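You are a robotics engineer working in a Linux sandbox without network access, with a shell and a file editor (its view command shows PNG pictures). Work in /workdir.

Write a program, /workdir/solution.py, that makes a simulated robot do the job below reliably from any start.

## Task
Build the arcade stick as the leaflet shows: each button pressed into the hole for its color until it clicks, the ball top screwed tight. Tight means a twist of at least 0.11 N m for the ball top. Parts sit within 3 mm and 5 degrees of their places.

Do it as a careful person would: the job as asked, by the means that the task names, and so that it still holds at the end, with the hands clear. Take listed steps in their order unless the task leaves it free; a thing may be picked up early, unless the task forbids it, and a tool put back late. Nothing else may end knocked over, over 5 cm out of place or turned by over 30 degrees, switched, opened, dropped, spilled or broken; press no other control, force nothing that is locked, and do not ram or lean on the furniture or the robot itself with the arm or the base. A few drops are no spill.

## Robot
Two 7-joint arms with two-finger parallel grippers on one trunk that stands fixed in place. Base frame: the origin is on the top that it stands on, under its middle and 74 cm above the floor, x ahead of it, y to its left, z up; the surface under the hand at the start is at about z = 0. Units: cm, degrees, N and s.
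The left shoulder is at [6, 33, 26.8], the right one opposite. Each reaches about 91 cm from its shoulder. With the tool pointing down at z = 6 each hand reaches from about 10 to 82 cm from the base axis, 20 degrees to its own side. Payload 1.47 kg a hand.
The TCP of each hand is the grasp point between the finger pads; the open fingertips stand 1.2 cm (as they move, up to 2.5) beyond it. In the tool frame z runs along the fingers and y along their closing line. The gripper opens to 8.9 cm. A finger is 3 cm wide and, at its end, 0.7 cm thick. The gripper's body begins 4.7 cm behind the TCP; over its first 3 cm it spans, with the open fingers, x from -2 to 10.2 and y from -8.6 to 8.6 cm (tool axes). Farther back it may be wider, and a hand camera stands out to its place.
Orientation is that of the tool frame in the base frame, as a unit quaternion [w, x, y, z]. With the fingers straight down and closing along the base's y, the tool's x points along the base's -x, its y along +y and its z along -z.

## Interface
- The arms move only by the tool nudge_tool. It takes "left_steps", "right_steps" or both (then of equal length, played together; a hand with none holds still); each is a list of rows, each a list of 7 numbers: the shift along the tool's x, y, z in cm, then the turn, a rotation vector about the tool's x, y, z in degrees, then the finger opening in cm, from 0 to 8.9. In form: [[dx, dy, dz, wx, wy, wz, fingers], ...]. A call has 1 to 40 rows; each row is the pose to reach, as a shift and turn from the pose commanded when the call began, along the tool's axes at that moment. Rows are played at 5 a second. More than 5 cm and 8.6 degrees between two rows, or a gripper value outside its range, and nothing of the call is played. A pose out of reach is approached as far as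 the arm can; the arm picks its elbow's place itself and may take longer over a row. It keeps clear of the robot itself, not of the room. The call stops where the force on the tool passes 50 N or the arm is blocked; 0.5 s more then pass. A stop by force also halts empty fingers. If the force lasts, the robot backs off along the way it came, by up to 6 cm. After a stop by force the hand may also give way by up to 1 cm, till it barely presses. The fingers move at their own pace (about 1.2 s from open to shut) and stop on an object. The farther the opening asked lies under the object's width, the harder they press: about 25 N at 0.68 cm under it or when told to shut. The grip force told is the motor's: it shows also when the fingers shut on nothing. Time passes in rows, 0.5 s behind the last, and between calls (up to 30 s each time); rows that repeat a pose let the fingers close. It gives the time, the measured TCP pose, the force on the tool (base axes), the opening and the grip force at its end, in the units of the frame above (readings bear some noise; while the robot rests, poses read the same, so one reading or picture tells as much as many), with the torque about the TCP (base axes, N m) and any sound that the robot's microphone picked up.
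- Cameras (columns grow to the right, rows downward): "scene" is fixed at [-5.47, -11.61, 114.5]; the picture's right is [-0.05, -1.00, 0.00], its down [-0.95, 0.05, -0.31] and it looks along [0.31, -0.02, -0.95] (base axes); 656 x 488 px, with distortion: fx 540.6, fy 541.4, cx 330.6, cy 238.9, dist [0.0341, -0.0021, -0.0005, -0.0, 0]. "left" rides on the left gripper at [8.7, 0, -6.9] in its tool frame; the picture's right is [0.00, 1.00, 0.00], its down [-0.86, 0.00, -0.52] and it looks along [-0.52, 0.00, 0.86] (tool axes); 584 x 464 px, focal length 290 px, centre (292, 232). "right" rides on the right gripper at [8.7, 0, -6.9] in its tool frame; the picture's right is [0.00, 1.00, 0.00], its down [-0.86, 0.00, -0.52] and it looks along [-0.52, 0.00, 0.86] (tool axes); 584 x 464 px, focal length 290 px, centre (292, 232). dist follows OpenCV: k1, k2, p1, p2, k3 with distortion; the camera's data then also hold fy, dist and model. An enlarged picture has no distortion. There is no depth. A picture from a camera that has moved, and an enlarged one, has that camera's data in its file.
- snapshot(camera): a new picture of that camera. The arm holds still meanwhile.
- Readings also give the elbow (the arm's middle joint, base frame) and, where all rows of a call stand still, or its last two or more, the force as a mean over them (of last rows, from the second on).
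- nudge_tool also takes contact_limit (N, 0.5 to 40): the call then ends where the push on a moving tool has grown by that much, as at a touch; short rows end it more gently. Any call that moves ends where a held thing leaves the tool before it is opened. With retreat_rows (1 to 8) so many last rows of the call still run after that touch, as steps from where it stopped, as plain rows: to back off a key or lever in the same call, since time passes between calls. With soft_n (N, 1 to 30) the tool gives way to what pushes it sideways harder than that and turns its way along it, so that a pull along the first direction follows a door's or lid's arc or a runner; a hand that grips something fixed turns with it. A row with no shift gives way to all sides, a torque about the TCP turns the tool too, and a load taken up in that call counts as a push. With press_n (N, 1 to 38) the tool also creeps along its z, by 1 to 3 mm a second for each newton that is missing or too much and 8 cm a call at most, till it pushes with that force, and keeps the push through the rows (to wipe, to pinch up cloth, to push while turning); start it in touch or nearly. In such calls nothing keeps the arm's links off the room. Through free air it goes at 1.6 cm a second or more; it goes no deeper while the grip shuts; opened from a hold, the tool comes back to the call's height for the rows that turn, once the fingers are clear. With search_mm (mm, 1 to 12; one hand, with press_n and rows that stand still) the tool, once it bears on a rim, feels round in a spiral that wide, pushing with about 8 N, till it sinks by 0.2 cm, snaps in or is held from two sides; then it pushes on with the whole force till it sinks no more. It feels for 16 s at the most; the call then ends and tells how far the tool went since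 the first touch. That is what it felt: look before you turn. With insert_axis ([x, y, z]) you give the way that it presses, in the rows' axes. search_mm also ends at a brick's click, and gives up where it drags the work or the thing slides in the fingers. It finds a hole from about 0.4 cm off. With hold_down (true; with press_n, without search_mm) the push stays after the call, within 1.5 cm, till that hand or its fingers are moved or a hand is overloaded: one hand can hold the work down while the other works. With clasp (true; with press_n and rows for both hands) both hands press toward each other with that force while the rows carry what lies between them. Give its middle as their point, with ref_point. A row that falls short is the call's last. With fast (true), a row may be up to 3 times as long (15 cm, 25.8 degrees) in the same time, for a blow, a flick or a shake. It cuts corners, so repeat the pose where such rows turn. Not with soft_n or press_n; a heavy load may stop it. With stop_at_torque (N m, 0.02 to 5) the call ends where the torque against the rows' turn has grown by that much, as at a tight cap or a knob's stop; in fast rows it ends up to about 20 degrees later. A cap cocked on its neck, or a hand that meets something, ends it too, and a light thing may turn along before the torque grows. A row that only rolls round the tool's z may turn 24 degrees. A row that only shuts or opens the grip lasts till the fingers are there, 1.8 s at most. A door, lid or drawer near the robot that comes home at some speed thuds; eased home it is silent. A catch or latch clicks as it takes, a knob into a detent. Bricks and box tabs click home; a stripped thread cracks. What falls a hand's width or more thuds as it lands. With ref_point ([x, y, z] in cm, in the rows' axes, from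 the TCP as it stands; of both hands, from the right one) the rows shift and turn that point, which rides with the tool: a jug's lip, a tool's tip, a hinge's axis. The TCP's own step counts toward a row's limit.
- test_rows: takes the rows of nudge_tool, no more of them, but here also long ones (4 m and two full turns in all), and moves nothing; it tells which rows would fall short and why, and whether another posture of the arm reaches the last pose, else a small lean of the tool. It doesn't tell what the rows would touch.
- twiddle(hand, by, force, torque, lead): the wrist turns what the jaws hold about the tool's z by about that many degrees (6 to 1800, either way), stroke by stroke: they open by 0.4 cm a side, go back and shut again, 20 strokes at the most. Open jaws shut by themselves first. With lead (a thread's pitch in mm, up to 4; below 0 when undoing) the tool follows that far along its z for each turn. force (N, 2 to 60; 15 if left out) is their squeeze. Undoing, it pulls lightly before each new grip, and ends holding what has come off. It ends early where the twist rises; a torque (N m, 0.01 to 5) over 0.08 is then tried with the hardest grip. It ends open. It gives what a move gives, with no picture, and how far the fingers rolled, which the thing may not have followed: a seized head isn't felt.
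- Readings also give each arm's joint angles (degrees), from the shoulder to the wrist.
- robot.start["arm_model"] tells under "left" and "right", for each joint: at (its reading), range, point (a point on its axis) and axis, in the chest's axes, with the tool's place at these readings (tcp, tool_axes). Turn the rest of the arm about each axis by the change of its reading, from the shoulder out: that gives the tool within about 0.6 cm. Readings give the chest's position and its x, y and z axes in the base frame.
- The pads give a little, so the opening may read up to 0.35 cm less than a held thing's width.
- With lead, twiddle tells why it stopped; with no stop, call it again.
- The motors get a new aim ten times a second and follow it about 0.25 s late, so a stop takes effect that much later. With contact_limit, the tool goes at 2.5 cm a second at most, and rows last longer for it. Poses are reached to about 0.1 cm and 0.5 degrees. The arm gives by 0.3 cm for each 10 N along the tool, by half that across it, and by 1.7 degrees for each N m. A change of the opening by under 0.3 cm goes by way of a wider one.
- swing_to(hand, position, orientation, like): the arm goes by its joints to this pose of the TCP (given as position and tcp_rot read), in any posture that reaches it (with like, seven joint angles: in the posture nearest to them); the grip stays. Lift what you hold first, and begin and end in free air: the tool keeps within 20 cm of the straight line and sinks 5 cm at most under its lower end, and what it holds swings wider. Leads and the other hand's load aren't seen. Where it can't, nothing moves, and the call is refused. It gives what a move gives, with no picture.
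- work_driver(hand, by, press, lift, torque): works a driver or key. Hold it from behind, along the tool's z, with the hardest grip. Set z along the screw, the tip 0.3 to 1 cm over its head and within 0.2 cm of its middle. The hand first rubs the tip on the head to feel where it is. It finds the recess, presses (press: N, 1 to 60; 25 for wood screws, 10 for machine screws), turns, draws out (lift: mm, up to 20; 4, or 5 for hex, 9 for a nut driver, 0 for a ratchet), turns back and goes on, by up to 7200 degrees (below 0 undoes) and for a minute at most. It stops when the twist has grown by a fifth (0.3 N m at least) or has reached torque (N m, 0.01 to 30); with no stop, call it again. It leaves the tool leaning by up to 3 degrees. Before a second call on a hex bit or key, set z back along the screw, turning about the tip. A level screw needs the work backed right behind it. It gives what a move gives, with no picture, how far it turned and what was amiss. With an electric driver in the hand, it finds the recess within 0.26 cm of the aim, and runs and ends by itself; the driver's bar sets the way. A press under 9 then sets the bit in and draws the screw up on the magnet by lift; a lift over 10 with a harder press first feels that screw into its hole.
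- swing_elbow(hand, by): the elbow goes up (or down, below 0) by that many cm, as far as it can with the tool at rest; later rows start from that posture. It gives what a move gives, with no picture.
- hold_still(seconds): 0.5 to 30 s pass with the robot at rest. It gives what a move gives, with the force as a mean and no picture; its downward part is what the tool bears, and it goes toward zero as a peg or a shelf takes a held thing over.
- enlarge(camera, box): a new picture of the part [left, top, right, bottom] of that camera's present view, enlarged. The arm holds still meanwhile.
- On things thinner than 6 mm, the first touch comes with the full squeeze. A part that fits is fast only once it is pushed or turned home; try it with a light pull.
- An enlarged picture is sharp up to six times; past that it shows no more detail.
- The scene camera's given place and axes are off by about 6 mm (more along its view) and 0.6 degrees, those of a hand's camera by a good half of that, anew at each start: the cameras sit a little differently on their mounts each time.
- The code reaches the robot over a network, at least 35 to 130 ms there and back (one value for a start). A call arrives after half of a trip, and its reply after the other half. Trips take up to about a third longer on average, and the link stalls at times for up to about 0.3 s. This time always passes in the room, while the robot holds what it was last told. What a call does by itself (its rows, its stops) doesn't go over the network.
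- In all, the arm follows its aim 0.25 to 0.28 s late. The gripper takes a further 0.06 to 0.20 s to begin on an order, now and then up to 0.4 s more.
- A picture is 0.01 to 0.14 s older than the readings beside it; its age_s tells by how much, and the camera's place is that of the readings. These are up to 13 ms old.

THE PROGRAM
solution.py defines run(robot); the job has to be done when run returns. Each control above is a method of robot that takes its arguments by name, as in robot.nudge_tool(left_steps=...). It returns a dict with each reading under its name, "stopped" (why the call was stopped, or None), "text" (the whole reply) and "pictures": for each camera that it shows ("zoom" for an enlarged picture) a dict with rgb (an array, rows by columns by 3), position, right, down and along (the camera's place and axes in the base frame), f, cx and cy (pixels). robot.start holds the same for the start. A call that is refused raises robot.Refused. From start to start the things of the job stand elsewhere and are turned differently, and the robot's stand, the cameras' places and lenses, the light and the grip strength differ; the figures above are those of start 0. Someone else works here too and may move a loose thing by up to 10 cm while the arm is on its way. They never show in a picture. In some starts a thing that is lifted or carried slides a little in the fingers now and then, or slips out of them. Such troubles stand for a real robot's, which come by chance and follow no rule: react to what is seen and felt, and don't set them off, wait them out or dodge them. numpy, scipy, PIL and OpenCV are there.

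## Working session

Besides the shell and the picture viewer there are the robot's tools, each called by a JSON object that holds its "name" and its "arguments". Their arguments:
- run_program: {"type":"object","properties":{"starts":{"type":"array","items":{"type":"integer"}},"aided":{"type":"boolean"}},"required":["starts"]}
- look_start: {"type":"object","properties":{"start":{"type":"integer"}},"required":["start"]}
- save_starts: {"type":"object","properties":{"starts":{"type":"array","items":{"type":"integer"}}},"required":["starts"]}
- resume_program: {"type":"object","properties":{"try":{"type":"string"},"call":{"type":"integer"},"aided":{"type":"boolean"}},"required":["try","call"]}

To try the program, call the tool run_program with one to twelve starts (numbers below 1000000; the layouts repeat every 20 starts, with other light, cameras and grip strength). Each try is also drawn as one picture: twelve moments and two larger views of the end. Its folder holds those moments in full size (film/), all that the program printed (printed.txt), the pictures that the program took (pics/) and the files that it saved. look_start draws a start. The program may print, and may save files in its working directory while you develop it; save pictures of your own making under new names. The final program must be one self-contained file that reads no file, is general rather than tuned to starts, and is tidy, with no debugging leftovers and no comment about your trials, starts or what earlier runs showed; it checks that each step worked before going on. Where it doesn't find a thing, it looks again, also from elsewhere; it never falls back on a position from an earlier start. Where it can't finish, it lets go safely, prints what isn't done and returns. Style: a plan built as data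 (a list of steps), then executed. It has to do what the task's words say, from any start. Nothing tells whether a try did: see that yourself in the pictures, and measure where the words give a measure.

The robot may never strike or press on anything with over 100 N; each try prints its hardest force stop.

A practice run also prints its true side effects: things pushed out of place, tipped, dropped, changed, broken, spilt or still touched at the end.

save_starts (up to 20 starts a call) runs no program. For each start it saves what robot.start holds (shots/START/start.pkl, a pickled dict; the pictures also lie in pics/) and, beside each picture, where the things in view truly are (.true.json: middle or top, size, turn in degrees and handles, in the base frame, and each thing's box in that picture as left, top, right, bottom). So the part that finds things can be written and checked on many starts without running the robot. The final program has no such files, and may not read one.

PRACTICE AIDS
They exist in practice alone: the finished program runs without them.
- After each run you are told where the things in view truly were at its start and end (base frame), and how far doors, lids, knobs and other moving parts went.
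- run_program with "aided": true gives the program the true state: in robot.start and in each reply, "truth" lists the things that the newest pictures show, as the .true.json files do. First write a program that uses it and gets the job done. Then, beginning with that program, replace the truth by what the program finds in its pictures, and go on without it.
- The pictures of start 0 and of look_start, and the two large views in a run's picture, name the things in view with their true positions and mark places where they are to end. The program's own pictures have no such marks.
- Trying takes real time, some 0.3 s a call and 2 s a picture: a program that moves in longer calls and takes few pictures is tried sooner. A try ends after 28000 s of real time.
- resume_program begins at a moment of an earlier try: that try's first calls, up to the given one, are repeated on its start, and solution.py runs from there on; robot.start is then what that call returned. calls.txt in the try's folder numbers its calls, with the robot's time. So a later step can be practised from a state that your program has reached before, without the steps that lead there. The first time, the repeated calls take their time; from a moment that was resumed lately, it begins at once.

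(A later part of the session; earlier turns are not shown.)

```bash
cd /workdir && cat src/g_parts.py src/h_room.py
```

```text
# ---------------------------------------------------------------- the loose parts

@dataclass(frozen=True)
class Kind:
    """A round part. Heights count from its middle, along its axis."""
    name: str
    profile: tuple          # (height, radius) of its corners, from the foot up
    bores: tuple            # (height, radius) of the mouths of its bore
    grip: float             # the height at which the pads bear
    bites: tuple            # how far the fingertips may reach past that, the best first
    steepest: float = 180   # the most that it is sought to lean
    reversible: bool = False
    sphere: float = 0.0     # the radius of a ball, whose profile is only its foot

    @cached_property
    def foot(self):
        return -self.profile[0][0]

    @cached_property
    def width(self):
        return 2 * max(self.sphere, *(radius for _, radius in self.profile))

    @cached_property
    def drums(self):
        """(from, to, radius) of cylinders that enclose it."""
        steps = [(a[0], b[0], max(a[1], b[1])) for a, b in zip(self.profile, self.profile[1:]) if b[0] > a[0]]
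        runs = [list(run) for _, run in itertools.groupby(steps, key=lambda step: step[2])]
        return [(run[0][0], *run[-1][1:]) for run in runs] or [(-self.foot, self.sphere, self.sphere)]

    @cached_property
    def rims(self):
        return joined([circle(height * UP, UP, radius, int(20 + 18 * radius))
                       for height, radius in self.profile + self.bores if radius])

    def contains(self, points):
        z, r = points[..., 2], np.hypot(points[..., 0], points[..., 1])
        if self.sphere:
            return (np.hypot(z, r) < self.sphere - 0.01) & (z > 0.01 - self.foot)
        return r < np.interp(z, *zip(*self.profile), left=0, right=0) - 0.01

    def contour(self, eye):
        """Where the part's round sides turn away from an eye in its own frame."""
        if self.sphere:
            ratio = self.sphere / np.linalg.norm(eye)
            points, tangents = circle(eye * ratio ** 2, unit(eye), self.sphere * np.sqrt(1 - ratio ** 2), 72)
            return [(points[points[:, 2] > -self.foot], tangents[points[:, 2] > -self.foot])]
        lines = []
        for (low, radius), (high, upper), side in itertools.product(self.profile, self.profile, (-1, 1)):
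            if radius == upper < np.hypot(*eye[:2]) and high > low + 0.25:
                foot = radius * heading(bearing(eye) + side * np.degrees(np.arccos(radius / np.hypot(*eye[:2]))))
                lines.append(polyline([foot + low * UP, foot + high * UP], 0.15))
        return lines

    def outline(self, view, frame):
        """The edges of the part that a view can see."""
        eye = frame.into(view.position)
        points, tangents = joined([self.rims] + self.contour(eye))
        rays = points[:, None] + unit(eye - points)[:, None] * np.geomspace(0.04, 3.5, 16)[:, None]
        seen = ~self.contains(rays).any(1)
        return frame.out(points[seen]), tangents[seen] @ frame.axes.T

    def lowest(self, axis):
        """How far it reaches below its middle with this axis."""
        if self.sphere and axis[2] < self.foot / self.sphere:
            return self.sphere
        return max(radius * np.hypot(*axis[:2]) - height * axis[2] for height, radius in self.profile)


def button(name, body, plunger_top):
    flange, plunger = body + 0.205, body - 0.275
    return Kind(name, ((-1.4, body - 0.2), (-1.1, body), (0.6, body), (0.6, flange), (0.91, flange), (1.03, flange - 0.11),
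                       (1.03, plunger), (plunger_top, plunger), (1.4, 0)), (), 0.76, (0.9, 0.6, 0.3, 0.0))


BIG, SMALL = button("big button", 1.467, 1.3), button("small button", 1.167, 1.27)
WASHER = Kind("dust washer", ((-0.1, 1.9), (0.1, 1.9)), ((-0.1, 0.5), (0.1, 0.5)), 0.0, (0.6, 0.3, -0.1), 50, True)
COVER = Kind("shaft cover", ((-1.3, 0.695), (1.3, 0.695)), ((-1.3, 0.5), (1.3, 0.5)), 0.4, (0.8, 0.5, 0.35), 90, True)
BALL = Kind("ball top", ((-1.6, 0.69),), ((-1.6, 0.33),), 0.0, (0.9, 0.55), 0, sphere=1.745)
KINDS = {"teal": [BIG], "orange": [BIG], "yellow": [BIG], "purple": [BIG], "green": [SMALL],
         "red": [SMALL, COVER, BALL], "white": [SMALL, WASHER]}


def hole_kind(hole):
    return SMALL if HOLE_RADII[hole] < SMALL.width / 2 else BIG


def upright_to(axis):
    return np.column_stack([*across(axis), axis])


def all_directions(count):
    z = np.linspace(1, -1, count)
    return np.array([np.sqrt(1 - h * h) * heading(137.508 * k) + h * UP for k, h in enumerate(z)])


RESTING_AXES = [UP, -UP] + [unit(heading(yaw) + 0.1 * UP) for yaw in range(0, 360, 4)]


def fit_part(view, kind, middles, axes, roam, slack=(1.5, 1.5, 1.5, 25, 25, 25), along=np.eye(3)):
    """The frame that fits best, starting from these axes and within roam (cm) of the middles; and its share of edges."""
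    guesses, starts = [Frame(middle, upright_to(axis)) for middle in np.atleast_2d(middles) for axis in axes], []
    for _, frame in best_shifts(view, kind.outline, guesses, roam):
        if len(starts) < 4 and all(angle(frame.axes[:, 2], other.axes[:, 2]) > 15 for other in starts):
            starts.append(frame)
    slack = [*slack[:3], 1e-3, 1e-3, 1e-3] if kind.sphere else slack
    schedules = [np.maximum(np.array(reaches) * view.scale(starts[0].origin), 2.5)
                 for reaches in ((0.25, 0.18, 0.12, 0.08, 0.08), (0.1, 0.08, 0.08, 0.08))]
    return max((fit_frame([view], kind.outline, frame, slack, reaches, along)
                for frame in starts for reaches in schedules), key=lambda fit: fit[1])


def shade_of(view, kind, frame):
    """The tint of a part in a view."""
    pixels = view.project(kind.outline(view, frame)[0])
    inner = (pixels + pixels.mean(0)) / 2
    return np.median(tint(view.pick(view.logs, np.vstack([inner, (pixels + inner) / 2]))), 0)


def recognise(view, kinds, middle):
    """The kind and frame of the part near this point, and the share of its outline that is seen."""
    fits = [(kind, *fit_part(view, kind, middle, [axis for axis in axes if angle(axis, UP) <= kind.steepest], 1.0))
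            for kind in kinds for axes in (RESTING_AXES, all_directions(400))]
    fits = [(kind, frame, share) for kind, frame, share in fits
            if frame.origin[2] - kind.lowest(frame.axes[:, 2]) > -0.4 and np.linalg.norm(frame.origin - middle) < 3.5]
    return max(fits, key=lambda fit: fit[2], default=(None, None, 0.0))


def bore_of(view, centre):
    """The axis of the ball top whose bore shows darkest against the flat round it, and that contrast."""
    (height, radius), = BALL.bores
    axes = all_directions(20000)
    axes = axes[(unit(view.position - centre - height * axes) * axes).sum(1) < -0.12]
    first = unit(np.cross(axes, view.position - centre))[:, None]
    phase = np.radians(np.arange(0, 360, 30))[:, None]
    outward = np.cos(phase) * first + np.sin(phase) * np.cross(axes[:, None], first)
    mouths = centre + np.multiply.outer(height + np.linspace(-0.04, 0.04, 5), axes)[:, :, None]
    inner, outer = (view.pick(view.logs[..., 0], view.project(mouths + share * radius * outward)) for share in (0.6, 1.5))
    contrast = np.percentile(outer - inner, 15, axis=-1).max(0)
    return unit(axes[contrast >= 0.8 * contrast.max()].sum(0)) if contrast.max() > 0 else UP, contrast.max()


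@dataclass(eq=False)
class Part:
    """A loose part, or a spot of colour that may be one."""
    colour: str
    frame: Frame
    width: float
    kind: Kind = None
    trust: float = 1.0
    doubts: int = 0
    stray: bool = False     # it is not where it lay at first

    def drums(self):
        kind = self.kind
        if kind is None:
            return [(self.frame.origin, UP, self.width / 2 + 0.2, 2.0)]
        return [(self.frame.out(UP * (low + high) / 2), self.frame.axes[:, 2], radius, (high - low) / 2)
                for low, high, radius in kind.drums]


# ---------------------------------------------------------------- what stands on the table

PEGS = np.array([(0, -6.5, 1.6), (6.5, -6.5, 1.6), (6.5, 0, 1.6)])


def solid(frame, faces):
    """A convex body from faces (normal, point) of a frame."""
    normals, points = (np.array(part, float) for part in zip(*faces))
    normals = unit(normals) @ frame.axes.T
    return normals, (normals * frame.out(points)).sum(1)


def slab(frame, half, top):
    return solid(frame, [(UP, top * UP)] + [(s * e, s * e * np.r_[half, 0]) for s in (-1, 1) for e in np.eye(3)[:2]])


class Room:
    """The things on the table, as far as they are known."""

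    def __init__(self, bases):
        self.bases, self.case, self.leaflet = bases, None, None
        self.boards, self.parts, self.fitted = [], [], {}
        self.bare = np.zeros(GRID.shape[:2])

    def solids(self):
        if self.case is None:
            return [slab(Frame(np.array([60.0, 0, 0]), np.eye(3)), (35, 80), 28)]
        ridge, rear = on_page(0, PAGE_HEIGHT), np.array([LEAFLET_DEPTH, 0, 0])
        easel = [((-PAGE_UP[2], 0, PAGE_UP[0]), ridge), ((ridge[2], 0, rear[0] - ridge[0]), ridge), (UP, ridge),
                 ((-1, 0, 0), (0, 0, 0)), ((0, 1, 0), (0, PAGE_HALF, 0)), ((0, -1, 0), (0, -PAGE_HALF, 0))]
        return [slab(self.case, CASE_HALF, PANEL), solid(self.leaflet, easel),
                *(slab(board, (10, 10), BOARD) for board in self.boards)]

    def fitted_parts(self):
        return [replace(part, frame=self.case.carry(part.frame)) for part in self.fitted.values()]

    def part_at(self, point):
        """The loose part that is known to be straight under or over a point, if any."""
        return next((part for part in self.parts[::-1] if part.kind and np.linalg.norm((part.frame.origin - point)[:2]) < 1), None)

    def fit(self, step, part):
        """Takes note of a part that is now fast on the case, in whose frame it is given."""
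        self.fitted[step] = part
        place = self.case.out(part.frame.origin)
        self.parts = [loose for loose in self.parts if np.linalg.norm((loose.frame.origin - place)[:2]) > 1]

    def drums(self, but=None):
        """Cylinders as (middle, axis, radius, half height)."""
        drums = [(np.r_[base[:2], 0], UP, 6.3, 1.5) for base in self.bases]
        if self.case is not None:
            drums.append((self.case.out(SHAFT), UP, 0.45, SHAFT_TOP - PANEL))
            drums += [(peg, UP, 0.6, 0.7) for board in self.boards if self.case.into(board.origin)[1] > 0
                      for peg in board.out(PEGS)]
        loose = [part for part in self.parts if part is not but and (part.kind or part.frame.origin[2] < PANEL)]
        return drums + [drum for part in loose + self.fitted_parts() for drum in part.drums()]

    def distance(self, points, but=None):
        """From each point to the nearest hard thing."""
        flat = points.reshape(-1, 3)
        least = np.min([flat[:, 2]] + [(flat @ normals.T - offsets).max(1) for normals, offsets in self.solids()], 0)
        low = np.flatnonzero(flat[:, 2] < 18)
        for middle, axis, radius, half in self.drums(but):
            offset = flat[low] - middle
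            along = offset @ axis
            aside = np.sqrt(np.maximum(np.einsum("ij,ij->i", offset, offset) - along ** 2, 0)) - radius
            along = np.abs(along) - half
            gap = np.hypot(np.maximum(aside, 0), np.maximum(along, 0)) + np.minimum(np.maximum(aside, along), 0)
            least[low] = np.minimum(least[low], gap)
        return least.reshape(points.shape[:-1])

    def clearance(self, balls, but=None):
        return (self.distance(balls[..., :3], but) - balls[..., 3]).min(-1)

    def bare_around(self, points):
        """How far the bare wood reaches round each point."""
        cells = np.clip(np.rint((points[..., :2] - GRID[0, 0]) / CELL), 0, np.array(self.bare.shape) - 1).astype(int)
        return self.bare[cells[..., 0], cells[..., 1]]

    def floor(self, point):
        levels = [(self.case, CASE_HALF, PANEL)] + [(board, 10, BOARD) for board in self.boards]
        return max([0.0] + [top for frame, half, top in levels if (np.abs(frame.into(point)[:2]) < half).all()])

    def resting_places(self, near):
        """Level, bare places with their costs, the best ones near a point."""
        others = np.array([drum[0][:2] for drum in self.drums()])
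        places = []
        for x, y in GRID[::8, ::8].reshape(-1, 2):
            point = np.array([x, y, 0.0])
            space = min(self.bare_around(point), np.linalg.norm(others - point[:2], axis=1).min() - 1.5)
            from_robot = min(np.linalg.norm((point - base)[:2]) for base in self.bases)
            if space > 3.5 and from_robot > 18 and len({self.floor(p) for p in circle(point, UP, 3.2, 8)[0]}) == 1:
                cost = np.linalg.norm(point - near) / 20 + max(7 - space, 0) / 2 + max(25 - from_robot, 0) / 4
                places.append((cost, point + UP * self.floor(point)))
        best = []
        for cost, point in sorted(places, key=lambda place: place[0]):
            if len(best) < 10 and all(np.linalg.norm(point - other) > 6 for _, other in best):
                best.append((cost, point))
        return best

    def hides(self, eye, points):
        """Which points lie behind the case or the leaflet."""
        steps = np.linspace(0.01, 1, 60)[:, None] ** 2
        ways = points[..., None, :] + steps * (np.asarray(eye) - points)[..., None, :]
        return np.any([((ways @ normals.T - offsets).max(-1) < 0).any(-1) for normals, offsets in self.solids()[:2]], 0)

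    def furnish(self, views):
        """Finds the boards and the bare wood."""
        places = outline_places(views, BOARD_OUTLINE, 0.02, bearing(self.case.axes[:, 0]) + np.arange(-45, 45), 12)
        wood = from_above(views, 0, lambda view: view.share("wood"))[..., 0] > 0.3
        wood |= ndimage.binary_closing(wood, iterations=int(2 / CELL))
        self.bare, self.boards = ndimage.distance_transform_edt(np.pad(wood[1:-1, 1:-1], 1)) * CELL, []
        for frame, score in places:
            spots = frame.out(rectangle(8, 8, 0, 2)[0])
            taken = any(np.linalg.norm(frame.origin - board.origin) < 19 for board in self.boards)
            if score > 0.3 and len(self.boards) < 2 and not taken and (self.bare_around(spots) > 0).mean() > 0.7 \
                    and (np.abs(self.case.into(spots)[:, :2]) > CASE_HALF).any(1).all():
                self.boards.append(frame)

    def spots(self, view):
        """The patches of colour in a view that may be loose parts."""
        found = []
        for colour in KINDS:
            mask = cv2.morphologyEx(view.share(colour).astype(np.uint8) * view.open_view, cv2.MORPH_CLOSE, np.ones((3, 3)))
            contours = cv2.findContours(mask, cv2.RETR_LIST, cv2.CHAIN_APPROX_NONE)[0]
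            found += [self.spot(view, colour, cv2.convexHull(contour)) for contour in contours
                      if cv2.contourArea(contour, True) < -6]
        return [part for part in found if part]

    def spot(self, view, colour, hull):
        pixel = np.array(cv2.minAreaRect(hull)[0])
        middle = next(point for level in (PANEL, BOARD, 0.0) for point in [view.on_level(pixel, level + 1.4)]
                      if self.floor(point) >= level)
        rim = view.ray(hull[:, 0]) * np.linalg.norm(middle - view.position) @ np.column_stack(across(view.ray(pixel)))
        short, long = np.sort(cv2.minAreaRect(rim.astype(np.float32))[1]) + 1 / view.scale(middle)
        known = [(base, 8.0) for base in self.bases] + [(part.frame.origin, 1.8) for part in self.fitted_parts()]
        if short < 0.9 or not 1.2 < long < min(5.2, 3 * short) or self.hides(view.position, middle) \
                or any(np.linalg.norm((middle - point)[:2]) < radius for point, radius in known):
            return None
        within = cv2.fillConvexPoly(np.zeros_like(view.colours), hull, 1)
        filled = (view.colours[within > 0] == COLOURS.index(colour)).mean()
        around = view.colours[cv2.dilate(within, None, iterations=int(0.5 * view.scale(middle))) > 0]
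        leading = COLOURS[np.bincount(around, minlength=len(COLOURS))[:len(HUES) + (colour == "white")].argmax()]
        on_table = (self.bare_around(circle(middle, UP, 3.0, 12)[0]) > 0).mean() > 0.3
        if filled > (0.7 if colour == "white" else 0.4) and leading == colour and (on_table or middle[2] > PANEL):
            return Part(colour, Frame(middle, np.eye(3)), float(np.sqrt(short * long)), trust=0.0)
        return None

    def notice(self, views):
        """Adds the parts that these views show, and forgets those in whose place they show bare wood."""
        for spot in (spot for view in views for spot in self.spots(view)):
            part = next((part for part in self.parts if part.colour == spot.colour
                         and np.linalg.norm(part.frame.origin - spot.frame.origin) < 2.2), spot)
            if part is spot:
                self.parts.append(part)
            part.trust += 1
            if part.kind is None:
                part.frame.origin = part.frame.origin + (spot.frame.origin - part.frame.origin) / max(part.trust, 1)
                part.width += (spot.width - part.width) / max(part.trust, 1)
        for view, part in itertools.product(views, self.parts):
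            middle = part.frame.origin
            if view.shows(middle, 8) and not self.hides(view.position, middle):
                around = view.project(circle(middle, unit(view.position - middle), 0.5, 12)[0])
                if (view.pick(view.colours, around) == COLOURS.index("wood")).all():
                    part.trust -= 1.5
        self.parts = [part for part in self.parts if part.trust > 0]
        for part in self.parts:
            part.trust = min(part.trust, 3.0)
```

```bash
cd /workdir && cat src/i_plan.py
```

```text
# ---------------------------------------------------------------- choosing poses and ways

LEAST_SELF_CLEARANCE = 2.2
STRAIGHT = 16           # how far a part may lean in the hand and still be fitted without a second grip
YAWS = range(0, 360, 15)


@dataclass
class Option:
    """A pose for a hand, entered in a straight line from `back` behind it."""
    cost: float
    position: np.ndarray
    axes: np.ndarray
    gap: float
    back: np.ndarray = field(default_factory=lambda: np.zeros(3))
    hand: Hand = None
    q: np.ndarray = None


def padded_hand(gap):
    """The gripper with a margin that grows from the fingertips backwards."""
    balls = hand_balls(round(gap, 1)).copy()
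    balls[:, 3] += np.interp(fingertip(gap) - balls[:, 2], (1, 7), (0.08, 0.5))
    return balls


def lean_to_stand(axes, axis):
    """The lean of the tool at which a part with this axis would stand upright."""
    x, _, z = axis @ axes
    return np.degrees(np.arctan2(x, -z))


def look_options(point, slant=35, side=None, distances=(19, 26)):
    """Poses whose camera sees the point, best from this slant off the vertical and from this side."""
    options, aim = [], turn([0, 12, 0]) @ CAMERA_ALONG
    for yaw, lean, distance in itertools.product(YAWS, range(-55, 31, 13), distances):
        axes = tool_axes(yaw, lean)
        cost = abs(angle(axes @ aim, -UP) - slant) / 15 + abs(distance - distances[0]) / 7
        cost += 0 if side is None else angle(heading(yaw), heading(side)) / 15
        options.append(Option(cost, point - axes @ (CAMERA_AT + distance * aim), axes, BIG.width + 1.5))
    return options


def grasp_options(part):
    """Ways to grip a part square to its axis; those that need no second grip come first."""
    kind, options = part.kind, []
    ends = (1, -1) if kind.reversible else (1,)
    for end, roll, pitch in itertools.product(ends, YAWS, range(-180, 180, 10)):
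        axis = end * part.frame.axes[:, 2]
        y = turn(axis * roll) @ across(axis)[0]
        z = turn(y * pitch) @ -axis
        if z[2] > -0.45 or abs(y[2]) > 0.5:
            continue
        axes = np.column_stack([np.cross(y, z), y, z])
        lean = lean_to_stand(axes, axis)
        cost = (abs(lean) > STRAIGHT) * 3 + abs(lean) / 40 + max(0, lean - 60, -25 - lean) / 5 + angle(z, -UP) / 30 + 3 * abs(y[2])
        contact = part.frame.origin + kind.grip * axis
        for (rank, bite), aside, play in itertools.product(enumerate(kind.bites), (0, -0.6, 0.6, -1.1, 1.1), (1.5, 0.8)):
            position = contact + axes @ [aside, 0, bite - fingertip(kind.width)]
            options.append(Option(cost + 0.7 * rank + 2 * abs(aside) + 1.5 - play, position, axes, kind.width + play,
                                  4.5 * unit(UP - y * y[2] - z)))
    return options


def righted(axes, axis, but=0.0):
    """Tool axes turned the shortest way to where a held part's axis is within `but` degrees of upright."""
    tilt = angle(axes @ axis, UP)
    about = unit(np.cross(axes @ axis, UP)) if tilt < 175 else -axes[:, 1]
    return turn(about * max(tilt - but, 0)) @ axes


def place_options(load, feet, tilts, gap, rise):
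    """Ways to bring a held part's lowest point to one of the feet (cost, point), with one of the tilts (cost, degrees)."""
    options = []
    for end, (tilt_cost, tilt) in itertools.product((1, -1) if load.kind.reversible else (1,), tilts):
        axis = end * load.frame.axes[:, 2]
        level = righted(tool_axes(0), axis, tilt)
        for yaw, (foot_cost, foot) in itertools.product(YAWS if level[2, 2] < -0.05 else (), feet):
            axes = turn(UP * yaw) @ level
            position = foot + UP * load.kind.lowest(level @ axis) - axes @ load.frame.origin
            options.append(Option(tilt_cost + foot_cost + angle(level[:, 2], -UP) / 30, position, axes, gap, UP * rise))
    return options


class Planner:
    """Finds postures and ways that keep both arms clear of the room and of each other."""

    def __init__(self, robot):
        self.hands = [Hand(robot, side) for side in SIDES]
        self.hands[0].other, self.hands[1].other = self.hands[::-1]
        self.room = Room([hand.arm.shoulder for hand in self.hands] + [np.zeros(3)])
        self.shunned = []
        self.rest = {hand: self.posture(hand, [16, 64, 36], 75) for hand in self.hands}

    @staticmethod
    def posture(hand, position, yaw, lean=0.0):
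        """The posture for a pose that is given for the left arm and mirrored for the right."""
        position = np.array([position]) * [1, -hand.arm.mirror, 1]
        axes = tool_axes(-hand.arm.mirror * yaw, lean)[None]
        return hand.arm.solve(position, axes, hand.arm.seeds(position, axes, 0))[0][0]

    def clearances(self, hand, q, tool, other, but=None):
        """For each posture, the room left to the things on the table and to the robot itself."""
        links = hand.arm.body(q)[:, hand.arm.link_of >= 2]
        balls = np.concatenate([placed(tool, *hand.arm.poses(q)), links + [0, 0, 0, 1.0]], 1)
        to_other = ball_gaps(balls[:, balls[0, :, 3] > 0.7], other[other[:, 3] > 1.0]) + 1.5
        return self.room.clearance(balls, but), np.minimum(hand.arm.self_clearance(q, tool), to_other)

    def sort_out(self, hand, options, but):
        """Those options of one opening that the hand can take, each with its posture and full cost."""
        tool = padded_hand(options[0].gap)
        position, axes, back = (np.array([getattr(o, name) for o in options]) for name in ("position", "axes", "back"))
        room = np.min([self.room.clearance(placed(tool, position + share * back, axes), but) for share in (0, 0.4, 1)], 0)
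        keep = np.tile(np.flatnonzero(room > 0), 3)
        if not len(keep):
            return []
        swivel, arm, other = np.repeat([0, -25, 25], len(keep) // 3), hand.arm, hand.other.shape(self.rest[hand.other])
        position, axes, back, room = position[keep], axes[keep], back[keep], room[keep]
        end, good = arm.solve(position, axes, arm.seeds(position, axes, swivel))
        start, good_too = arm.solve(position + back, axes, end)
        links, own = np.minimum(*(self.clearances(hand, q, tool + [0, 0, 0, -0.05], other, but) for q in (start, end)))
        balls = placed(tool, position, axes)
        cloth = ((self.room.bare_around(balls) == 0) & (balls[..., 2] - balls[..., 3] < 4)).mean(1)
        cost = (2 * np.maximum(0.7 - room, 0) + 2 * np.maximum(4.2 - own, 0) + np.abs(swivel) / 25 + 10 * cloth
                + np.maximum(np.abs(end[:, 6]) - 120, 0) / 25 + np.maximum(55 - end[:, 3], 0) / 10
                + np.maximum(np.abs(end[:, 4]) - 90, 0) / 30 + np.abs(start - hand.q).max(1) / 120)
        good &= good_too & (links > 0) & (own > LEAST_SELF_CLEARANCE) & (np.abs(start - end).max(1) < 30)
        return [replace(options[keep[k]], cost=options[keep[k]].cost + cost[k], hand=hand, q=start[k])
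                for k in np.flatnonzero(good)]

    def choices(self, options, hands, but=None):
        """The options that a hand can take, the cheapest first; `hands` maps each hand to its extra cost."""
        options, ready = sorted(options, key=lambda option: option.cost), []
        for first in range(0, len(options), 240):
            batch = options[first:first + 240]
            for hand, gap in itertools.product(hands, {option.gap for option in batch}):
                found = self.sort_out(hand, [option for option in batch if option.gap == gap], but)
                ready += [replace(option, cost=option.cost + hands[hand]) for option in found]
            ready.sort(key=lambda option: option.cost)
            while ready and (first + 240 >= len(options) or ready[0].cost < batch[-1].cost + 2):
                yield ready.pop(0)

    def carried(self, hand):
        tool = padded_hand(hand.gap)
        if hand.load is None:
            return tool
        return np.vstack([tool, np.r_[hand.load.frame.origin, max(hand.load.kind.foot, 1.0)]])

    def is_free(self, hand, a, b):
        """Whether the joints can go straight from one posture to another."""
        q = np.linspace(a, b, int(np.abs(b - a).max() / 3) + 4)
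        room, own = self.clearances(hand, q, self.carried(hand), hand.other.shape())
        position = hand.arm.poses(q)[0]
        gone = np.r_[0, np.linalg.norm(np.diff(position, axis=0), axis=1).cumsum()]
        wanted = np.minimum(np.minimum(room[0] + 0.15 * gone, room[-1] + 0.15 * (gone[-1] - gone)) - 0.3, 2.0)
        off_line = np.linalg.norm(position - np.linspace(position[0], position[-1], len(q)), axis=1).max()
        return (room >= wanted).all() and own.min() > min(own[0] - 0.3, own[-1] - 0.3, 3.5) \
            and off_line < 17 and position[:, 2].min() > position[[0, -1], 2].min() - 3

    def above(self, hand, q):
        """Postures with the tool drawn back and up from where it is in q."""
        position, axes = (a[0] for a in hand.arm.poses(q[None]))
        outward = heading(bearing(position - hand.arm.shoulder))
        places = np.array([position + up * UP - back * axes[:, 2] + out * outward for up, back, out in
                           ((0, 6, 0), (12, 0, 0), (5, 5, 8), (24, 0, 0), (20, 0, 10), (14, 0, -8))])
        found, good = hand.arm.solve(places, np.tile(axes, (len(places), 1, 1)), np.tile(q, (len(places), 1)))
        return list(found[good & (np.abs(found - q).max(1) < 90)])

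    def way(self, hand, goal, refused):
        """The postures by which the hand can get to a goal, or None; it leaves out the refused moves."""
        high = [self.posture(hand, place, yaw) for place, yaw in (([36, 36, 38], 0), ([32, 8, 38], -45), ([24, 56, 38], 50))]
        nodes = [hand.q, goal, *self.above(hand, hand.q), *self.above(hand, goal), *high]
        seconds = 1 + np.abs(np.array(nodes)[:, None] - nodes).max(-1) / 50
        queue, done = [(seconds[0, 1], 0.0, [0])], set()
        while queue:
            _, spent, path = heapq.heappop(queue)
            last, move = path[-1], np.array([nodes[k] for k in path[-2:]])
            if last in done or (last and (any(np.abs(move - other).max() < 2 for other in refused)
                                          or not self.is_free(hand, *move))):
                continue
            if last == 1:
                return [nodes[k] for k in path[1:]]
            done.add(last)
            for k in set(range(len(nodes))) - done:
                onward = spent + seconds[last, k]
                heapq.heappush(queue, (onward + seconds[k, 1] * (k != 1), onward, path + [k]))
        return None

    def travel(self, hand, goal, tries=2):
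        """Takes the arm to a posture; tells whether it got there."""
        refused = []
        while np.abs(hand.q - goal).max() > 1 and len(refused) < tries:
            way = self.way(hand, goal, refused)
            if way is None:
                return False
            failed = next((q for q in way if not hand.swing(q)), None)
            if failed is None:
                return True
            refused.append([hand.q, failed])
        return len(refused) < tries

    def back_off(self, hand):
        """Draws the tool a little way towards where it has most room."""
        places = hand.position + 4 * all_directions(40)
        q, good = hand.arm.solve(places, np.tile(hand.axes, (40, 1, 1)), np.tile(hand.q, (40, 1)))
        room, own = self.clearances(hand, q, self.carried(hand), hand.other.shape())
        hand.slide(places[(np.minimum(room, 3) + np.minimum(own, 6) + places[:, 2] / 10 + 9 * good).argmax()], contact_limit=10)

    def park(self, hand):
        for _ in range(5):
            if self.travel(hand, self.rest[hand], tries=4):
                return
            self.back_off(hand)
        raise Trouble(f"the {hand.side} arm finds no way to its resting place")

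    def shuns(self, option):
        return any(option.hand is other.hand and np.linalg.norm(option.position - other.position) < 0.9
                   and np.linalg.norm(rotvec(option.axes @ other.axes.T)) < 18 for other in self.shunned)

    def take(self, choices, patience=12):
        """Goes to the start of the first choice that the robot can carry out."""
        for option in itertools.islice(itertools.filterfalse(self.shuns, choices), patience):
            hand = option.hand
            self.park(hand.other)
            if hand.load is None and abs(hand.asked - option.gap) > 0.05:
                hand.fingers(option.gap)
            if self.travel(hand, option.q) and (not option.back.any() or hand.can_slide(option.position)):
                return option
            self.shunned.append(option)
            if not self.way(hand, self.rest[hand], []):
                self.back_off(hand)
        raise Unreachable("no pose for it is in reach")

    def sights(self, point, hands, radius=1.5, **wishes):
        """Poses from which a camera has a free view of a ball round this point."""
        for option in self.choices(look_options(point, **wishes), hands):
            hand, eye = option.hand, option.position + option.axes @ CAMERA_AT
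            rim = circle(point, unit(eye - point), radius, 8)[0]
            rays = np.linspace(rim, eye, 25)[:-1].reshape(-1, 3)
            robot = np.vstack([hand.arm.body(option.q[None])[0], hand.other.shape(self.rest[hand.other]), TRUNK])
            free = ball_gaps(np.c_[rays, np.zeros(len(rays))], robot) > 0.3
            if free and not self.room.hides(eye, rim).any():
                yield option
```

```bash
cd /workdir && head -c 29000 src/j_job.py
```

```text
# ---------------------------------------------------------------- the job

# Camera place, yaw and lean for the left hand; the right hand takes their mirror images.
SURVEYS = [[((27, 14, 52), 180, 8), ((30, 46, 52), 90, 15), ((36, 27, 52), 0, 12), ((22, 4, 52), -60, 10)],
           [((22, 30, 50), 170, 0), ((42, 50, 50), 40, 10), ((48, 14, 50), -20, 10), ((18, 2, 48), -130, 5)]]
SEEN = 0.66             # the share of an outline that must lie on edges
SQUEEZE = 0.8           # how far under a part's width the fingers are told to go
BALL_TORQUE = 0.16      # N m
THREAD_PITCH = 1.0      # mm
THREAD_LENGTH = 0.6
ATTEMPTS = 10


@dataclass(eq=False)
class Step:
    """One part to be fitted: where its foot enters, how deep it is led, and where its middle ends, on the case."""
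    text: str
    kind: Kind
    colour: str
    entry: np.ndarray
    depths: tuple
    seat: np.ndarray
    finish: Callable
    hole: int = None
    needs: "Step" = None


class Job(Planner):
    """Sees the parts and fits them."""

    def __init__(self, robot):
        super().__init__(robot)
        self.rounds = 0
        self.target = None      # the case as the hand that brings a part last saw it

    # ---- getting to know the table

    def survey(self, poses):
        views = []
        for hand in self.hands:
            self.park(hand.other)
            for place, yaw, lean in poses if hand.load is None else ():
                if self.travel(hand, self.posture(hand, place - tool_axes(yaw, lean) @ CAMERA_AT, yaw, lean)):
                    views.append(hand.look())
        return views

    def case_views(self, hands):
        """Close views of the case from three sides."""
        middle = self.room.case.out(UP * (PANEL + 3))
        return [self.take(self.sights(middle, hands, slant=20, side=side, distances=(15, 20))).hand.look()
                for side in (-120, 0, 120)]

    def get_ready(self):
        """Finds the kit, checks the cameras against the case, and gives the leaflet's colour for each hole."""
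        for hand in self.hands:
            hand.slide(np.r_[hand.position[:2], 42], step=4)
        for poses in SURVEYS * 2:
            views = self.survey(poses)
            for hand in self.hands:
                balance(hand.camera, [view.renewed() for view in views if view.camera is hand.camera])
            case, agreeing = calibrate(views, find_case([view.renewed() for view in views])[0])
            views = [view.renewed() for view in views]
            leaflet, score = find_leaflet(views)
            readings = [tuple(reading) for view in views for reading in [read_leaflet(view, leaflet)] if reading]
            if len(agreeing) > 2 and score > 0.5 and readings:
                break
        else:
            raise Trouble("the case or the leaflet is not to be seen")
        self.room.case, self.room.leaflet = case, leaflet
        self.room.furnish(views)
        self.room.notice(views)
        for hand in self.hands[::-1]:
            views += self.case_views({hand: 0})
        self.room.case, agreeing = calibrate(views, case)
        note("ready", self.room.case.origin, len(agreeing), *[hand.camera.mount for hand in self.hands])
        return statistics.mode(readings)

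    def look_round(self):
        """Looks the whole table over again, from other places than the last time."""
        self.rounds += 1
        views, known = self.survey(SURVEYS[self.rounds % len(SURVEYS)]), list(self.room.parts)
        case, share = find_case(views, self.filled())
        leaflet, score = find_leaflet(views)
        if share > 0.55:
            self.room.case = case
        if score > 0.5:
            self.room.leaflet = leaflet
        self.room.furnish(views)
        self.room.notice(views)
        self.room.notice(self.case_views({hand: 0 for hand in self.hands if hand.load is None}))
        for part in self.room.parts:
            part.stray |= part not in known
        note("  round", case.origin, round(share, 2), round(score, 2), [(p.colour, p.frame.origin, p.trust) for p in self.room.parts if p not in known])

    def filled(self):
        return [step.hole for step in self.room.fitted]

    def case_in(self, view):
        """The case as this view shows it."""
        buttons = [part for step, part in self.room.fitted.items() if step.hole is not None]
        bare = rigid(case_outline(self.filled()))

        def outline(view, frame):
            points, tangents = joined([bare(view, frame)] + [b.kind.outline(view, frame.carry(b.frame)) for b in buttons])
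            above = frame.into(points)[:, 2] > PANEL - 0.1
            return points[above], tangents[above]

        case, share = fit_frame([view], outline, self.room.case, (0.5, 0.5, 0.05, 1e-3, 1e-3, 1), (8, 5, 3, 2.5, 2.5))
        note("  case", case.origin - self.room.case.origin, round(share, 2))
        if share < 0.5:
            raise Moved("the case is not where it was")
        if np.linalg.norm((case.origin - self.room.case.origin)[:2]) > 0.3:
            self.room.case = Frame(case.origin * [1, 1, 0], case.axes)
        return case

    # ---- finding a part

    def examine(self, part, hands):
        """Takes a close look at a spot, from a new side after each doubt; tells whether a part is there."""
        hand = self.take(self.sights(part.frame.origin, hands, side=130 * part.doubts or None)).hand
        part.kind, part.trust = None, min(part.trust, 0.5)
        view = hand.look()
        self.room.notice([view])
        if part not in self.room.parts:
            note("  gone", part.colour, part.frame.origin)
            return False
        close = hand.look_closer(view, part.frame.origin, 3.2)
        kind, frame, share = recognise(close, KINDS[part.colour], part.frame.origin)
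        colour = colour_of(shade_of(close, kind, frame), kind) if share > SEEN else None
        note("  examine", part.colour, part.frame.origin, kind and kind.name, colour, round(share, 2), frame=frame, view=close)
        if colour is None or any(np.linalg.norm(frame.origin - done.frame.origin) < 1 for done in self.room.fitted_parts()):
            part.doubts += 1
            return False
        part.kind, part.frame, part.colour, part.trust = kind, settled(kind, frame), colour, 3.0
        self.room.parts = [other for other in self.room.parts
                           if other is part or np.linalg.norm(other.frame.origin - frame.origin) > kind.width / 2]
        return True

    def find_bore(self, ball, hands):
        """Looks round the ball top from low down. It stands upright if its bore shows from no side."""
        for slant, side in [(70, side) for side in (0, 90, 180, 270)] + [(10, None)]:
            hand = self.take(self.sights(ball.frame.origin, hands, slant=slant, side=side)).hand
            close = hand.look_closer(hand.look(), ball.frame.origin, 3.0)
            frame, share = fit_part(close, BALL, ball.frame.origin, [unit(close.position - ball.frame.origin)], 0.6)
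            axis, contrast = bore_of(close, frame.origin)
            note("  bore", round(angle(close.position - frame.origin, UP)), round(bearing(close.position - frame.origin)), round(share, 2), axis, round(contrast, 2), frame=frame, view=close)
            if share > SEEN and contrast > 0.2:
                ball.frame = Frame(ball.frame.origin, upright_to(axis))
                return

    def find(self, step, hands):
        """A loose part for this step, just seen from close by."""
        def unlikeliness(part):
            misfit = 0 if part.kind else abs(part.width - max(step.kind.width - 0.1, 1.7)) + 0.3
            return misfit + 3 - part.trust + 2 * part.doubts + (part.frame.origin[2] > PANEL) - 2 * part.stray

        for round_ in range(3):
            if round_:
                self.look_round()
            tried = []
            while len(tried) < 6:
                likely = [part for part in self.room.parts if part.colour == step.colour
                          and part.kind in (None, step.kind) and tried.count(part) < 2 and part.doubts < 6]
                part = min(likely, key=unlikeliness, default=None)
                if part is None:
                    break
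                tried.append(part)
                try:
                    if self.examine(part, hands) and (part.kind, part.colour) == (step.kind, step.colour):
                        return part
                except Unreachable:
                    part.doubts += 1
        raise Missing("it is not to be found")

    def look_again(self, hand, part):
        """How far the part is from where it was seen, as the hand above it sees it."""
        view, middle = hand.look(), part.frame.origin
        rim = circle(middle, unit(view.position - middle), 1.0, 8)[0]
        if view.shows(rim).mean() < 0.6 or self.room.hides(view.position, rim).mean() > 0.4:
            return np.zeros(3)
        close = hand.look_closer(view, middle, 3.0)
        frame, share = fit_part(close, part.kind, middle, [part.frame.axes[:, 2]], 0.6, (1, 1, 1, 5, 5, 5))
        note("  again", frame.origin - middle, round(share, 2), frame=frame, view=close)
        if share < SEEN - 0.1 or np.linalg.norm(frame.origin - middle) > 0.7:
            self.room.notice([view])
            raise Trouble("it has moved")
        return frame.origin - middle

    # ---- picking up and putting down

    def pick(self, part, hands):
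        try:
            option = self.take(self.choices(grasp_options(part), hands, but=part), patience=25)
        except Unreachable:
            part.doubts += 1
            raise
        hand, kind = option.hand, part.kind
        self.shunned.append(option)
        shift = self.look_again(hand, part)
        goal = option.position + shift
        hand.settle(goal + option.back, option.axes)
        hand.slide(goal, step=0.45, contact_limit=5)
        note("  pick", hand.side, round(option.cost, 1), "lean", round(lean_to_stand(option.axes, UP)), hand.pose[0] - goal, hand.q)
        if np.linalg.norm(hand.position - goal) > 0.3:
            hand.slide(goal + option.back)
            raise Trouble("the fingers met something on their way to it")
        if hand.position[2] - fingertip(kind.width) > part.frame.origin[2] + kind.grip - 0.15 and angle(hand.axes[:, 2], -UP) < 2:
            hand.slide(goal - 0.6 * UP, step=0.1, contact_limit=2)
            hand.slide(hand.position + UP * (fingertip(kind.width) - fingertip(hand.gap)))
        hand.fingers(kind.width - SQUEEZE)
        note("  grip", hand.gap, hand.pose[0] - goal)
        held = Frame(*hand.pose).hold(Frame(part.frame.origin + shift, part.frame.axes))
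        held.origin[1] = 0
        if kind.reversible and held.axes[2, 2] > 0:
            held = Frame(held.origin, held.axes * [1, -1, -1])
        if hand.grips(kind):
            hand.load = replace(part, frame=held)
            if not hand.slide(goal + option.back, step=0.6, contact_limit=8):
                self.room.parts.remove(part)
                self.shunned.pop()
                return hand
        hand.load = None
        hand.fingers(option.gap)
        hand.slide(goal + option.back)
        raise Trouble("the fingers could not lift it")

    def load_in(self, hand, view):
        """Measures how the part sits in the fingers."""
        load, tool, expected = hand.load, Frame(*hand.pose), hand.held().frame
        close = hand.look_closer(view, expected.origin, 3.0).renewed(blind=np.zeros((0, 4)))
        axes = [turn(tool.axes[:, 1] * pitch) @ expected.axes[:, 2]
                for pitch in ([0] if load.kind.sphere else range(-60, 61, 4))]
        frame, share = fit_part(close, load.kind, expected.origin, axes, 1.2, (1, 0.3, 1, 2, 10, 2), tool.axes)
        note("  load", tool.hold(frame).origin - load.frame.origin, round(lean_to_stand(tool.axes, frame.axes[:, 2]), 1),
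             round(share, 2), hand.gap, frame=frame, view=close)
        if share > SEEN - 0.15:
            load.frame = tool.hold(frame)

    def pose_for(self, hand, foot, tilt=0.0):
        """The tool's pose, near the present one, that holds the part's lowest point at the foot."""
        load = hand.load
        axis = load.frame.axes[:, 2]
        if load.kind.reversible and (hand.axes @ axis)[2] < 0:
            axis = -axis
        axes = righted(hand.axes, axis, tilt)
        return foot + UP * load.kind.lowest(axes @ axis) - axes @ load.frame.origin, axes

    def let_go(self, hand):
        """Opens the fingers a little and draws them up; the part is a loose one again."""
        part, hand.load = replace(hand.held(), doubts=0, stray=True), None
        self.room.parts.append(part)
        hand.fingers(part.kind.width + 0.9)
        hand.slide(hand.position + 4 * UP, step=1.0)

    def put_down(self, hand):
        """Stands the held part on a free place near the case, as upright as the hand can."""
        kind = hand.load.kind
        topples = 12 if kind in (COVER, BALL) else 22
        tilts = [(tilt / 8 + 6 * (tilt > topples), tilt) for tilt in (0, 6, 12, 22, 45, 70, 95, 130)]
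        options = place_options(hand.load, self.room.resting_places(self.room.case.origin), tilts, kind.width + 0.9, 3.0)
        option = self.take(self.choices(options, {hand: 0}))
        foot = option.position + option.axes @ hand.load.frame.origin
        foot[2], tilt = self.room.floor(foot), angle(option.axes @ hand.load.frame.axes[:, 2], UP)
        view = hand.look()
        self.load_in(hand, view)
        self.room.notice([view])
        position, axes = self.pose_for(hand, foot, min(tilt, 180 - tilt) if kind.reversible else tilt)
        if np.linalg.norm(rotvec(axes @ option.axes.T)) > 8:
            raise Trouble("it has turned in the fingers")
        if any(np.linalg.norm(part.frame.origin - foot) < 4 for part in self.room.parts):
            raise Trouble("the place to put it down is taken")
        hand.settle(position + 1.5 * UP, axes)
        for limit in (2.5, 6):
            hand.slide(position - 0.3 * UP, step=0.12, contact_limit=limit)
            note("  down", foot, round(tilt), "lean", round(lean_to_stand(axes, UP)), hand.pose[0] - position, hand.force, hand.side, hand.q)
            if hand.pose[0][2] < position[2] + 0.3:
                break
        if hand.pose[0][2] > position[2] + 1.1:
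            self.shunned.append(option)
            hand.slide(position + option.back)
            raise Trouble("something is in the way of putting it down")
        self.let_go(hand)

    # ---- fitting

    def fitting_options(self, step, load):
        case, rise = self.room.case, 4.2 if step.hole is not None else 2.5
        options = []
        for rank, depth in enumerate(step.depths):
            feet = [(rank, case.out(step.entry) - depth * UP)]
            options += place_options(load, feet, [(0, 0)], load.kind.width + 0.9, rise + depth)
        for option in options:
            option.cost += np.linalg.norm(case.into(option.position + option.axes @ CAMERA_AT)[:2] - (0, -3)) / 8
        return options

    def handicaps(self, step):
        """For each hand, the cost of having to hand the part over."""
        load = Part(step.colour, Frame(UP * (fingertip(step.kind.width) - step.kind.bites[0] + step.kind.grip),
                                       tool_axes(0)), step.kind.width, step.kind)
        options = self.fitting_options(step, load)
        best = {hand: next(self.choices(options, {hand: 0}), None) for hand in self.hands}
        return {hand: min(option.cost / 3, 6) if option else 8 for hand, option in best.items()}

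    def lead_in(self, hand, step, option):
        """Lines the held part up with its place by sight and lowers it."""
        depth = step.entry[2] + step.kind.foot - (option.position + option.axes @ hand.load.frame.origin)[2]
        for attempt in range(7):
            view = hand.look()
            self.target = self.case_in(view)
            self.load_in(hand, view)
            position, axes = self.pose_for(hand, self.target.out(step.entry))
            if np.linalg.norm(rotvec(axes @ option.axes.T)) > 10 or np.linalg.norm(position - option.position - depth * UP) > 0.6:
                raise Trouble("it has shifted in the fingers")
            hover = position + (1.0 if step.hole is not None else 0.6) * UP
            lined_up = np.linalg.norm(hover - hand.pose[0]) < 0.3 and np.linalg.norm(rotvec(axes @ hand.axes.T)) < 3
            hand.settle(hover, axes)
            if lined_up:
                stopped = hand.slide(position - depth * UP, step=0.12, contact_limit=4)
                reached = position[2] - hand.pose[0][2]
                note("  lead", round(depth, 2), round(reached, 2), bool(stopped), hand.pose[0] - position, hand.q)
                if reached > (depth - 0.25 if attempt < 3 else min(depth - 0.25, 0.55)):
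                    return
                hand.slide(hover)
        self.shunned.append(option)
        raise Trouble("it does not go in")

    def rise_of(self, step, hand):
        """How far above its seat the part is seen to sit; None if it is not seen straight on its place."""
        seat = self.room.case.out(step.seat)
        for side in (None, 60, 240):
            hand = self.take(self.sights(seat + UP, {hand: 0, hand.other: 3}, radius=0.3, slant=45, side=side)).hand
            view = hand.look()
            seat = self.case_in(view).out(step.seat)
            close = hand.look_closer(view, seat + UP, 3.5)
            frame, share = max((fit_frame([close], self.showing(step.kind), Frame(seat + rise * UP, np.eye(3)),
                                          (0.04, 0.04, 1, 1, 1, 1e-3), np.array([0.12, 0.08, 0.08]) * close.scale(seat))
                                for rise in np.arange(0, 4, 0.1)), key=lambda fit: fit[1])
            note("  seat", frame.origin - seat, round(share, 2), frame=frame, view=close)
            if share > SEEN - 0.1 and colour_of(shade_of(close, step.kind, frame), step.kind) == step.colour:
                return frame.origin[2] - seat[2]
        return None

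    @staticmethod
    def showing(kind):
        """The outline of a part, without what is sunk in the case."""
        def outline(view, frame):
            points, tangents = kind.outline(view, frame)
            return points[points[:, 2] > PANEL - 0.05], tangents[points[:, 2] > PANEL - 0.05]
        return outline

    def come_over(self, hand, position, gap, rise):
        """Brings a hand, this one if it can, fingers down to a little above a position on the case."""
        options = [Option(angle(heading(yaw), hand.axes[:, 0]) / 30, position, tool_axes(yaw), gap, rise * UP) for yaw in YAWS]
        return self.take(self.choices(options, {hand: 0, hand.other: 3}, but=self.room.part_at(position))).hand

    def press_home(self, hand, step):
        """Presses a button that stands in its hole till it clicks."""
        seated = self.target.out(step.seat) + UP * (step.kind.profile[-1][0] + fingertip(0))
        hand = self.come_over(hand, seated, 0.0, 2.4)
        for push, limit in ((0.4, 20), (0.8, 35)):
            hand.slide(seated - push * UP, step=0.25, contact_limit=limit)
            proud = hand.pose[0][2] - seated[2]
            note("  press", round(proud, 2), hand.force[2], [each.clicked for each in self.hands])
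            hand.slide(seated + 2.4 * UP)
            if proud > 0.7:
                raise Trouble("it sits askew on its hole")
            if abs(proud) < 0.2 and any(each.clicked for each in self.hands):
                return
        rise = self.rise_of(step, hand)
        if rise is None or rise > 0.1:
            raise Trouble("it did not click home")

    def see_down(self, hand, step):
        """Checks that a part has slid down the shaft."""
        rise = self.rise_of(step, hand)
        if rise is None or rise > 0.2:
            raise Trouble("it did not slide down the shaft")

    def screw_on(self, hand, step):
        """Turns the ball top that stands on the shaft till it is tight; one that jams on its way is undone a turn."""
        rise, tight = THREAD_LENGTH, False
        for _ in range(3):
            grip = self.target.out(step.seat) + UP * (rise + fingertip(BALL.width) - BALL.bites[0])
            hand = self.come_over(hand, grip, BALL.width + 1.2, 3.5)
            if hand.slide(grip, step=0.3, contact_limit=4):
                hand.slide(grip + 3.5 * UP)
                continue
            if tight:
                hand.twiddle(-360, -THREAD_PITCH)
            stopped = next(filter(None, (hand.twiddle(1080, THREAD_PITCH, torque=BALL_TORQUE) for _ in range(4))), "")
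            hand.slide(grip + 3.5 * UP)
            rise, tight = self.rise_of(step, hand), "torque asked" in stopped
            if rise is None:
                break
            if tight and rise < 0.2:
                return
        raise Trouble("it did not come down tight")

    def fit(self, step):
        """One attempt at a step; tells whether it is done or the part was only put down for a better grip."""
        hand = next((hand for hand in self.hands if hand.load), None)
        if hand is None:
            hands = self.handicaps(step)
            part = self.find(step, hands)
            if part.kind is BALL:
                self.find_bore(part, hands)
            hand = self.pick(part, hands)
        straight = angle(hand.load.frame.axes[:, 2], -UP) < STRAIGHT
        try:
            option = self.take(self.choices(self.fitting_options(step, hand.load) if straight else [], {hand: 0}))
        except Unreachable:
            self.put_down(hand)
            return False
        for each in self.hands:
            each.clicked = False
        try:
            self.lead_in(hand, step, option)
            self.let_go(hand)
        except Slipped:
            hand.slide(option.position + option.back)
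            if self.rise_of(step, hand) is None:
                raise
        step.finish(self, hand, step)
        self.room.fit(step, Part(step.colour, Frame(step.seat, np.eye(3)), step.kind.width, step.kind))
        return True

    def carry_out(self, step):
        self.shunned.clear()
        reason, changed = "it could not be brought into a grip that fits it", False
        for _ in range(ATTEMPTS):
            try:
                if changed:
                    self.look_round()
                changed = False
                if self.fit(step):
                    return
            except Missing:
                raise
            except Trouble as trouble:
                note("  !", trouble)
                reason, changed = str(trouble), isinstance(trouble, (Moved, Slipped))
        raise Trouble(reason)

    def empty_hands(self):
        for hand, _ in itertools.product(self.hands, range(4)):
            if hand.load:
                with contextlib.suppress(Trouble):
                    self.put_down(hand)

    def execute(self, plan):
        """Carries the steps out; one that fails gets a second turn after its like. Gives the reasons for those left undone."""
        undone = {}
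        for _, stage in itertools.groupby(plan, key=lambda step: step.finish is Job.press_home or step):
            for step in list(stage) * 2:
                if step.needs in undone:
                    undone[step] = "the part under it is not on"
                elif step not in self.room.fitted:
                    note(step.text)
                    try:
                        self.carry_out(step)
                        undone.pop(step, None)
                    except Trouble as trouble:
                        undone[step] = str(trouble)
                        self.empty_hands()
        return undone


def settled(kind, frame):
    """A frame that is nearly upright, made quite so."""
    axis = frame.axes[:, 2]
    upright = angle(axis, UP) < 7 or (kind.reversible and angle(axis, -UP) < 7)
    return Frame(frame.origin, np.eye(3)) if upright else frame


def make_plan(colours):
    """The leaflet's steps: the buttons row by row, then washer, cover and ball top."""
    tip = np.r_[SHAFT[:2], SHAFT_TOP]
    buttons = [Step(f"{colour} {hole_kind(hole).name} in hole {hole + 1}", hole_kind(hole), colour, HOLES[hole],
                    (0.9, 0.7), HOLES[hole] - 0.6 * UP, Job.press_home, hole) for hole, colour in enumerate(colours)]
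    washer = Step("dust washer on the shaft", WASHER, "white", tip, (2.8, 1.5), SHAFT + 0.1 * UP, Job.see_down)
    cover = Step("shaft cover on the shaft", COVER, "red", tip, (3.0, 2.0), SHAFT + 1.5 * UP, Job.see_down, needs=washer)
    ball = Step("ball top screwed tight", BALL, "red", tip, (0.4,), SHAFT + 4.38 * UP, Job.screw_on, needs=cover)
    return [*buttons, washer, cover, ball]


def run(robot):
    job = Job(robot)
    try:
        plan = make_plan(job.get_ready())
    except Trouble as trouble:
        print(f"Nothing is done: {trouble}")
        return
    for step, reason in job.execute(plan).items():
        print(f"Not done: {step.text}: {reason}")
    for hand in job.hands:
        with contextlib.suppress(Trouble):
            job.park(hand)
```

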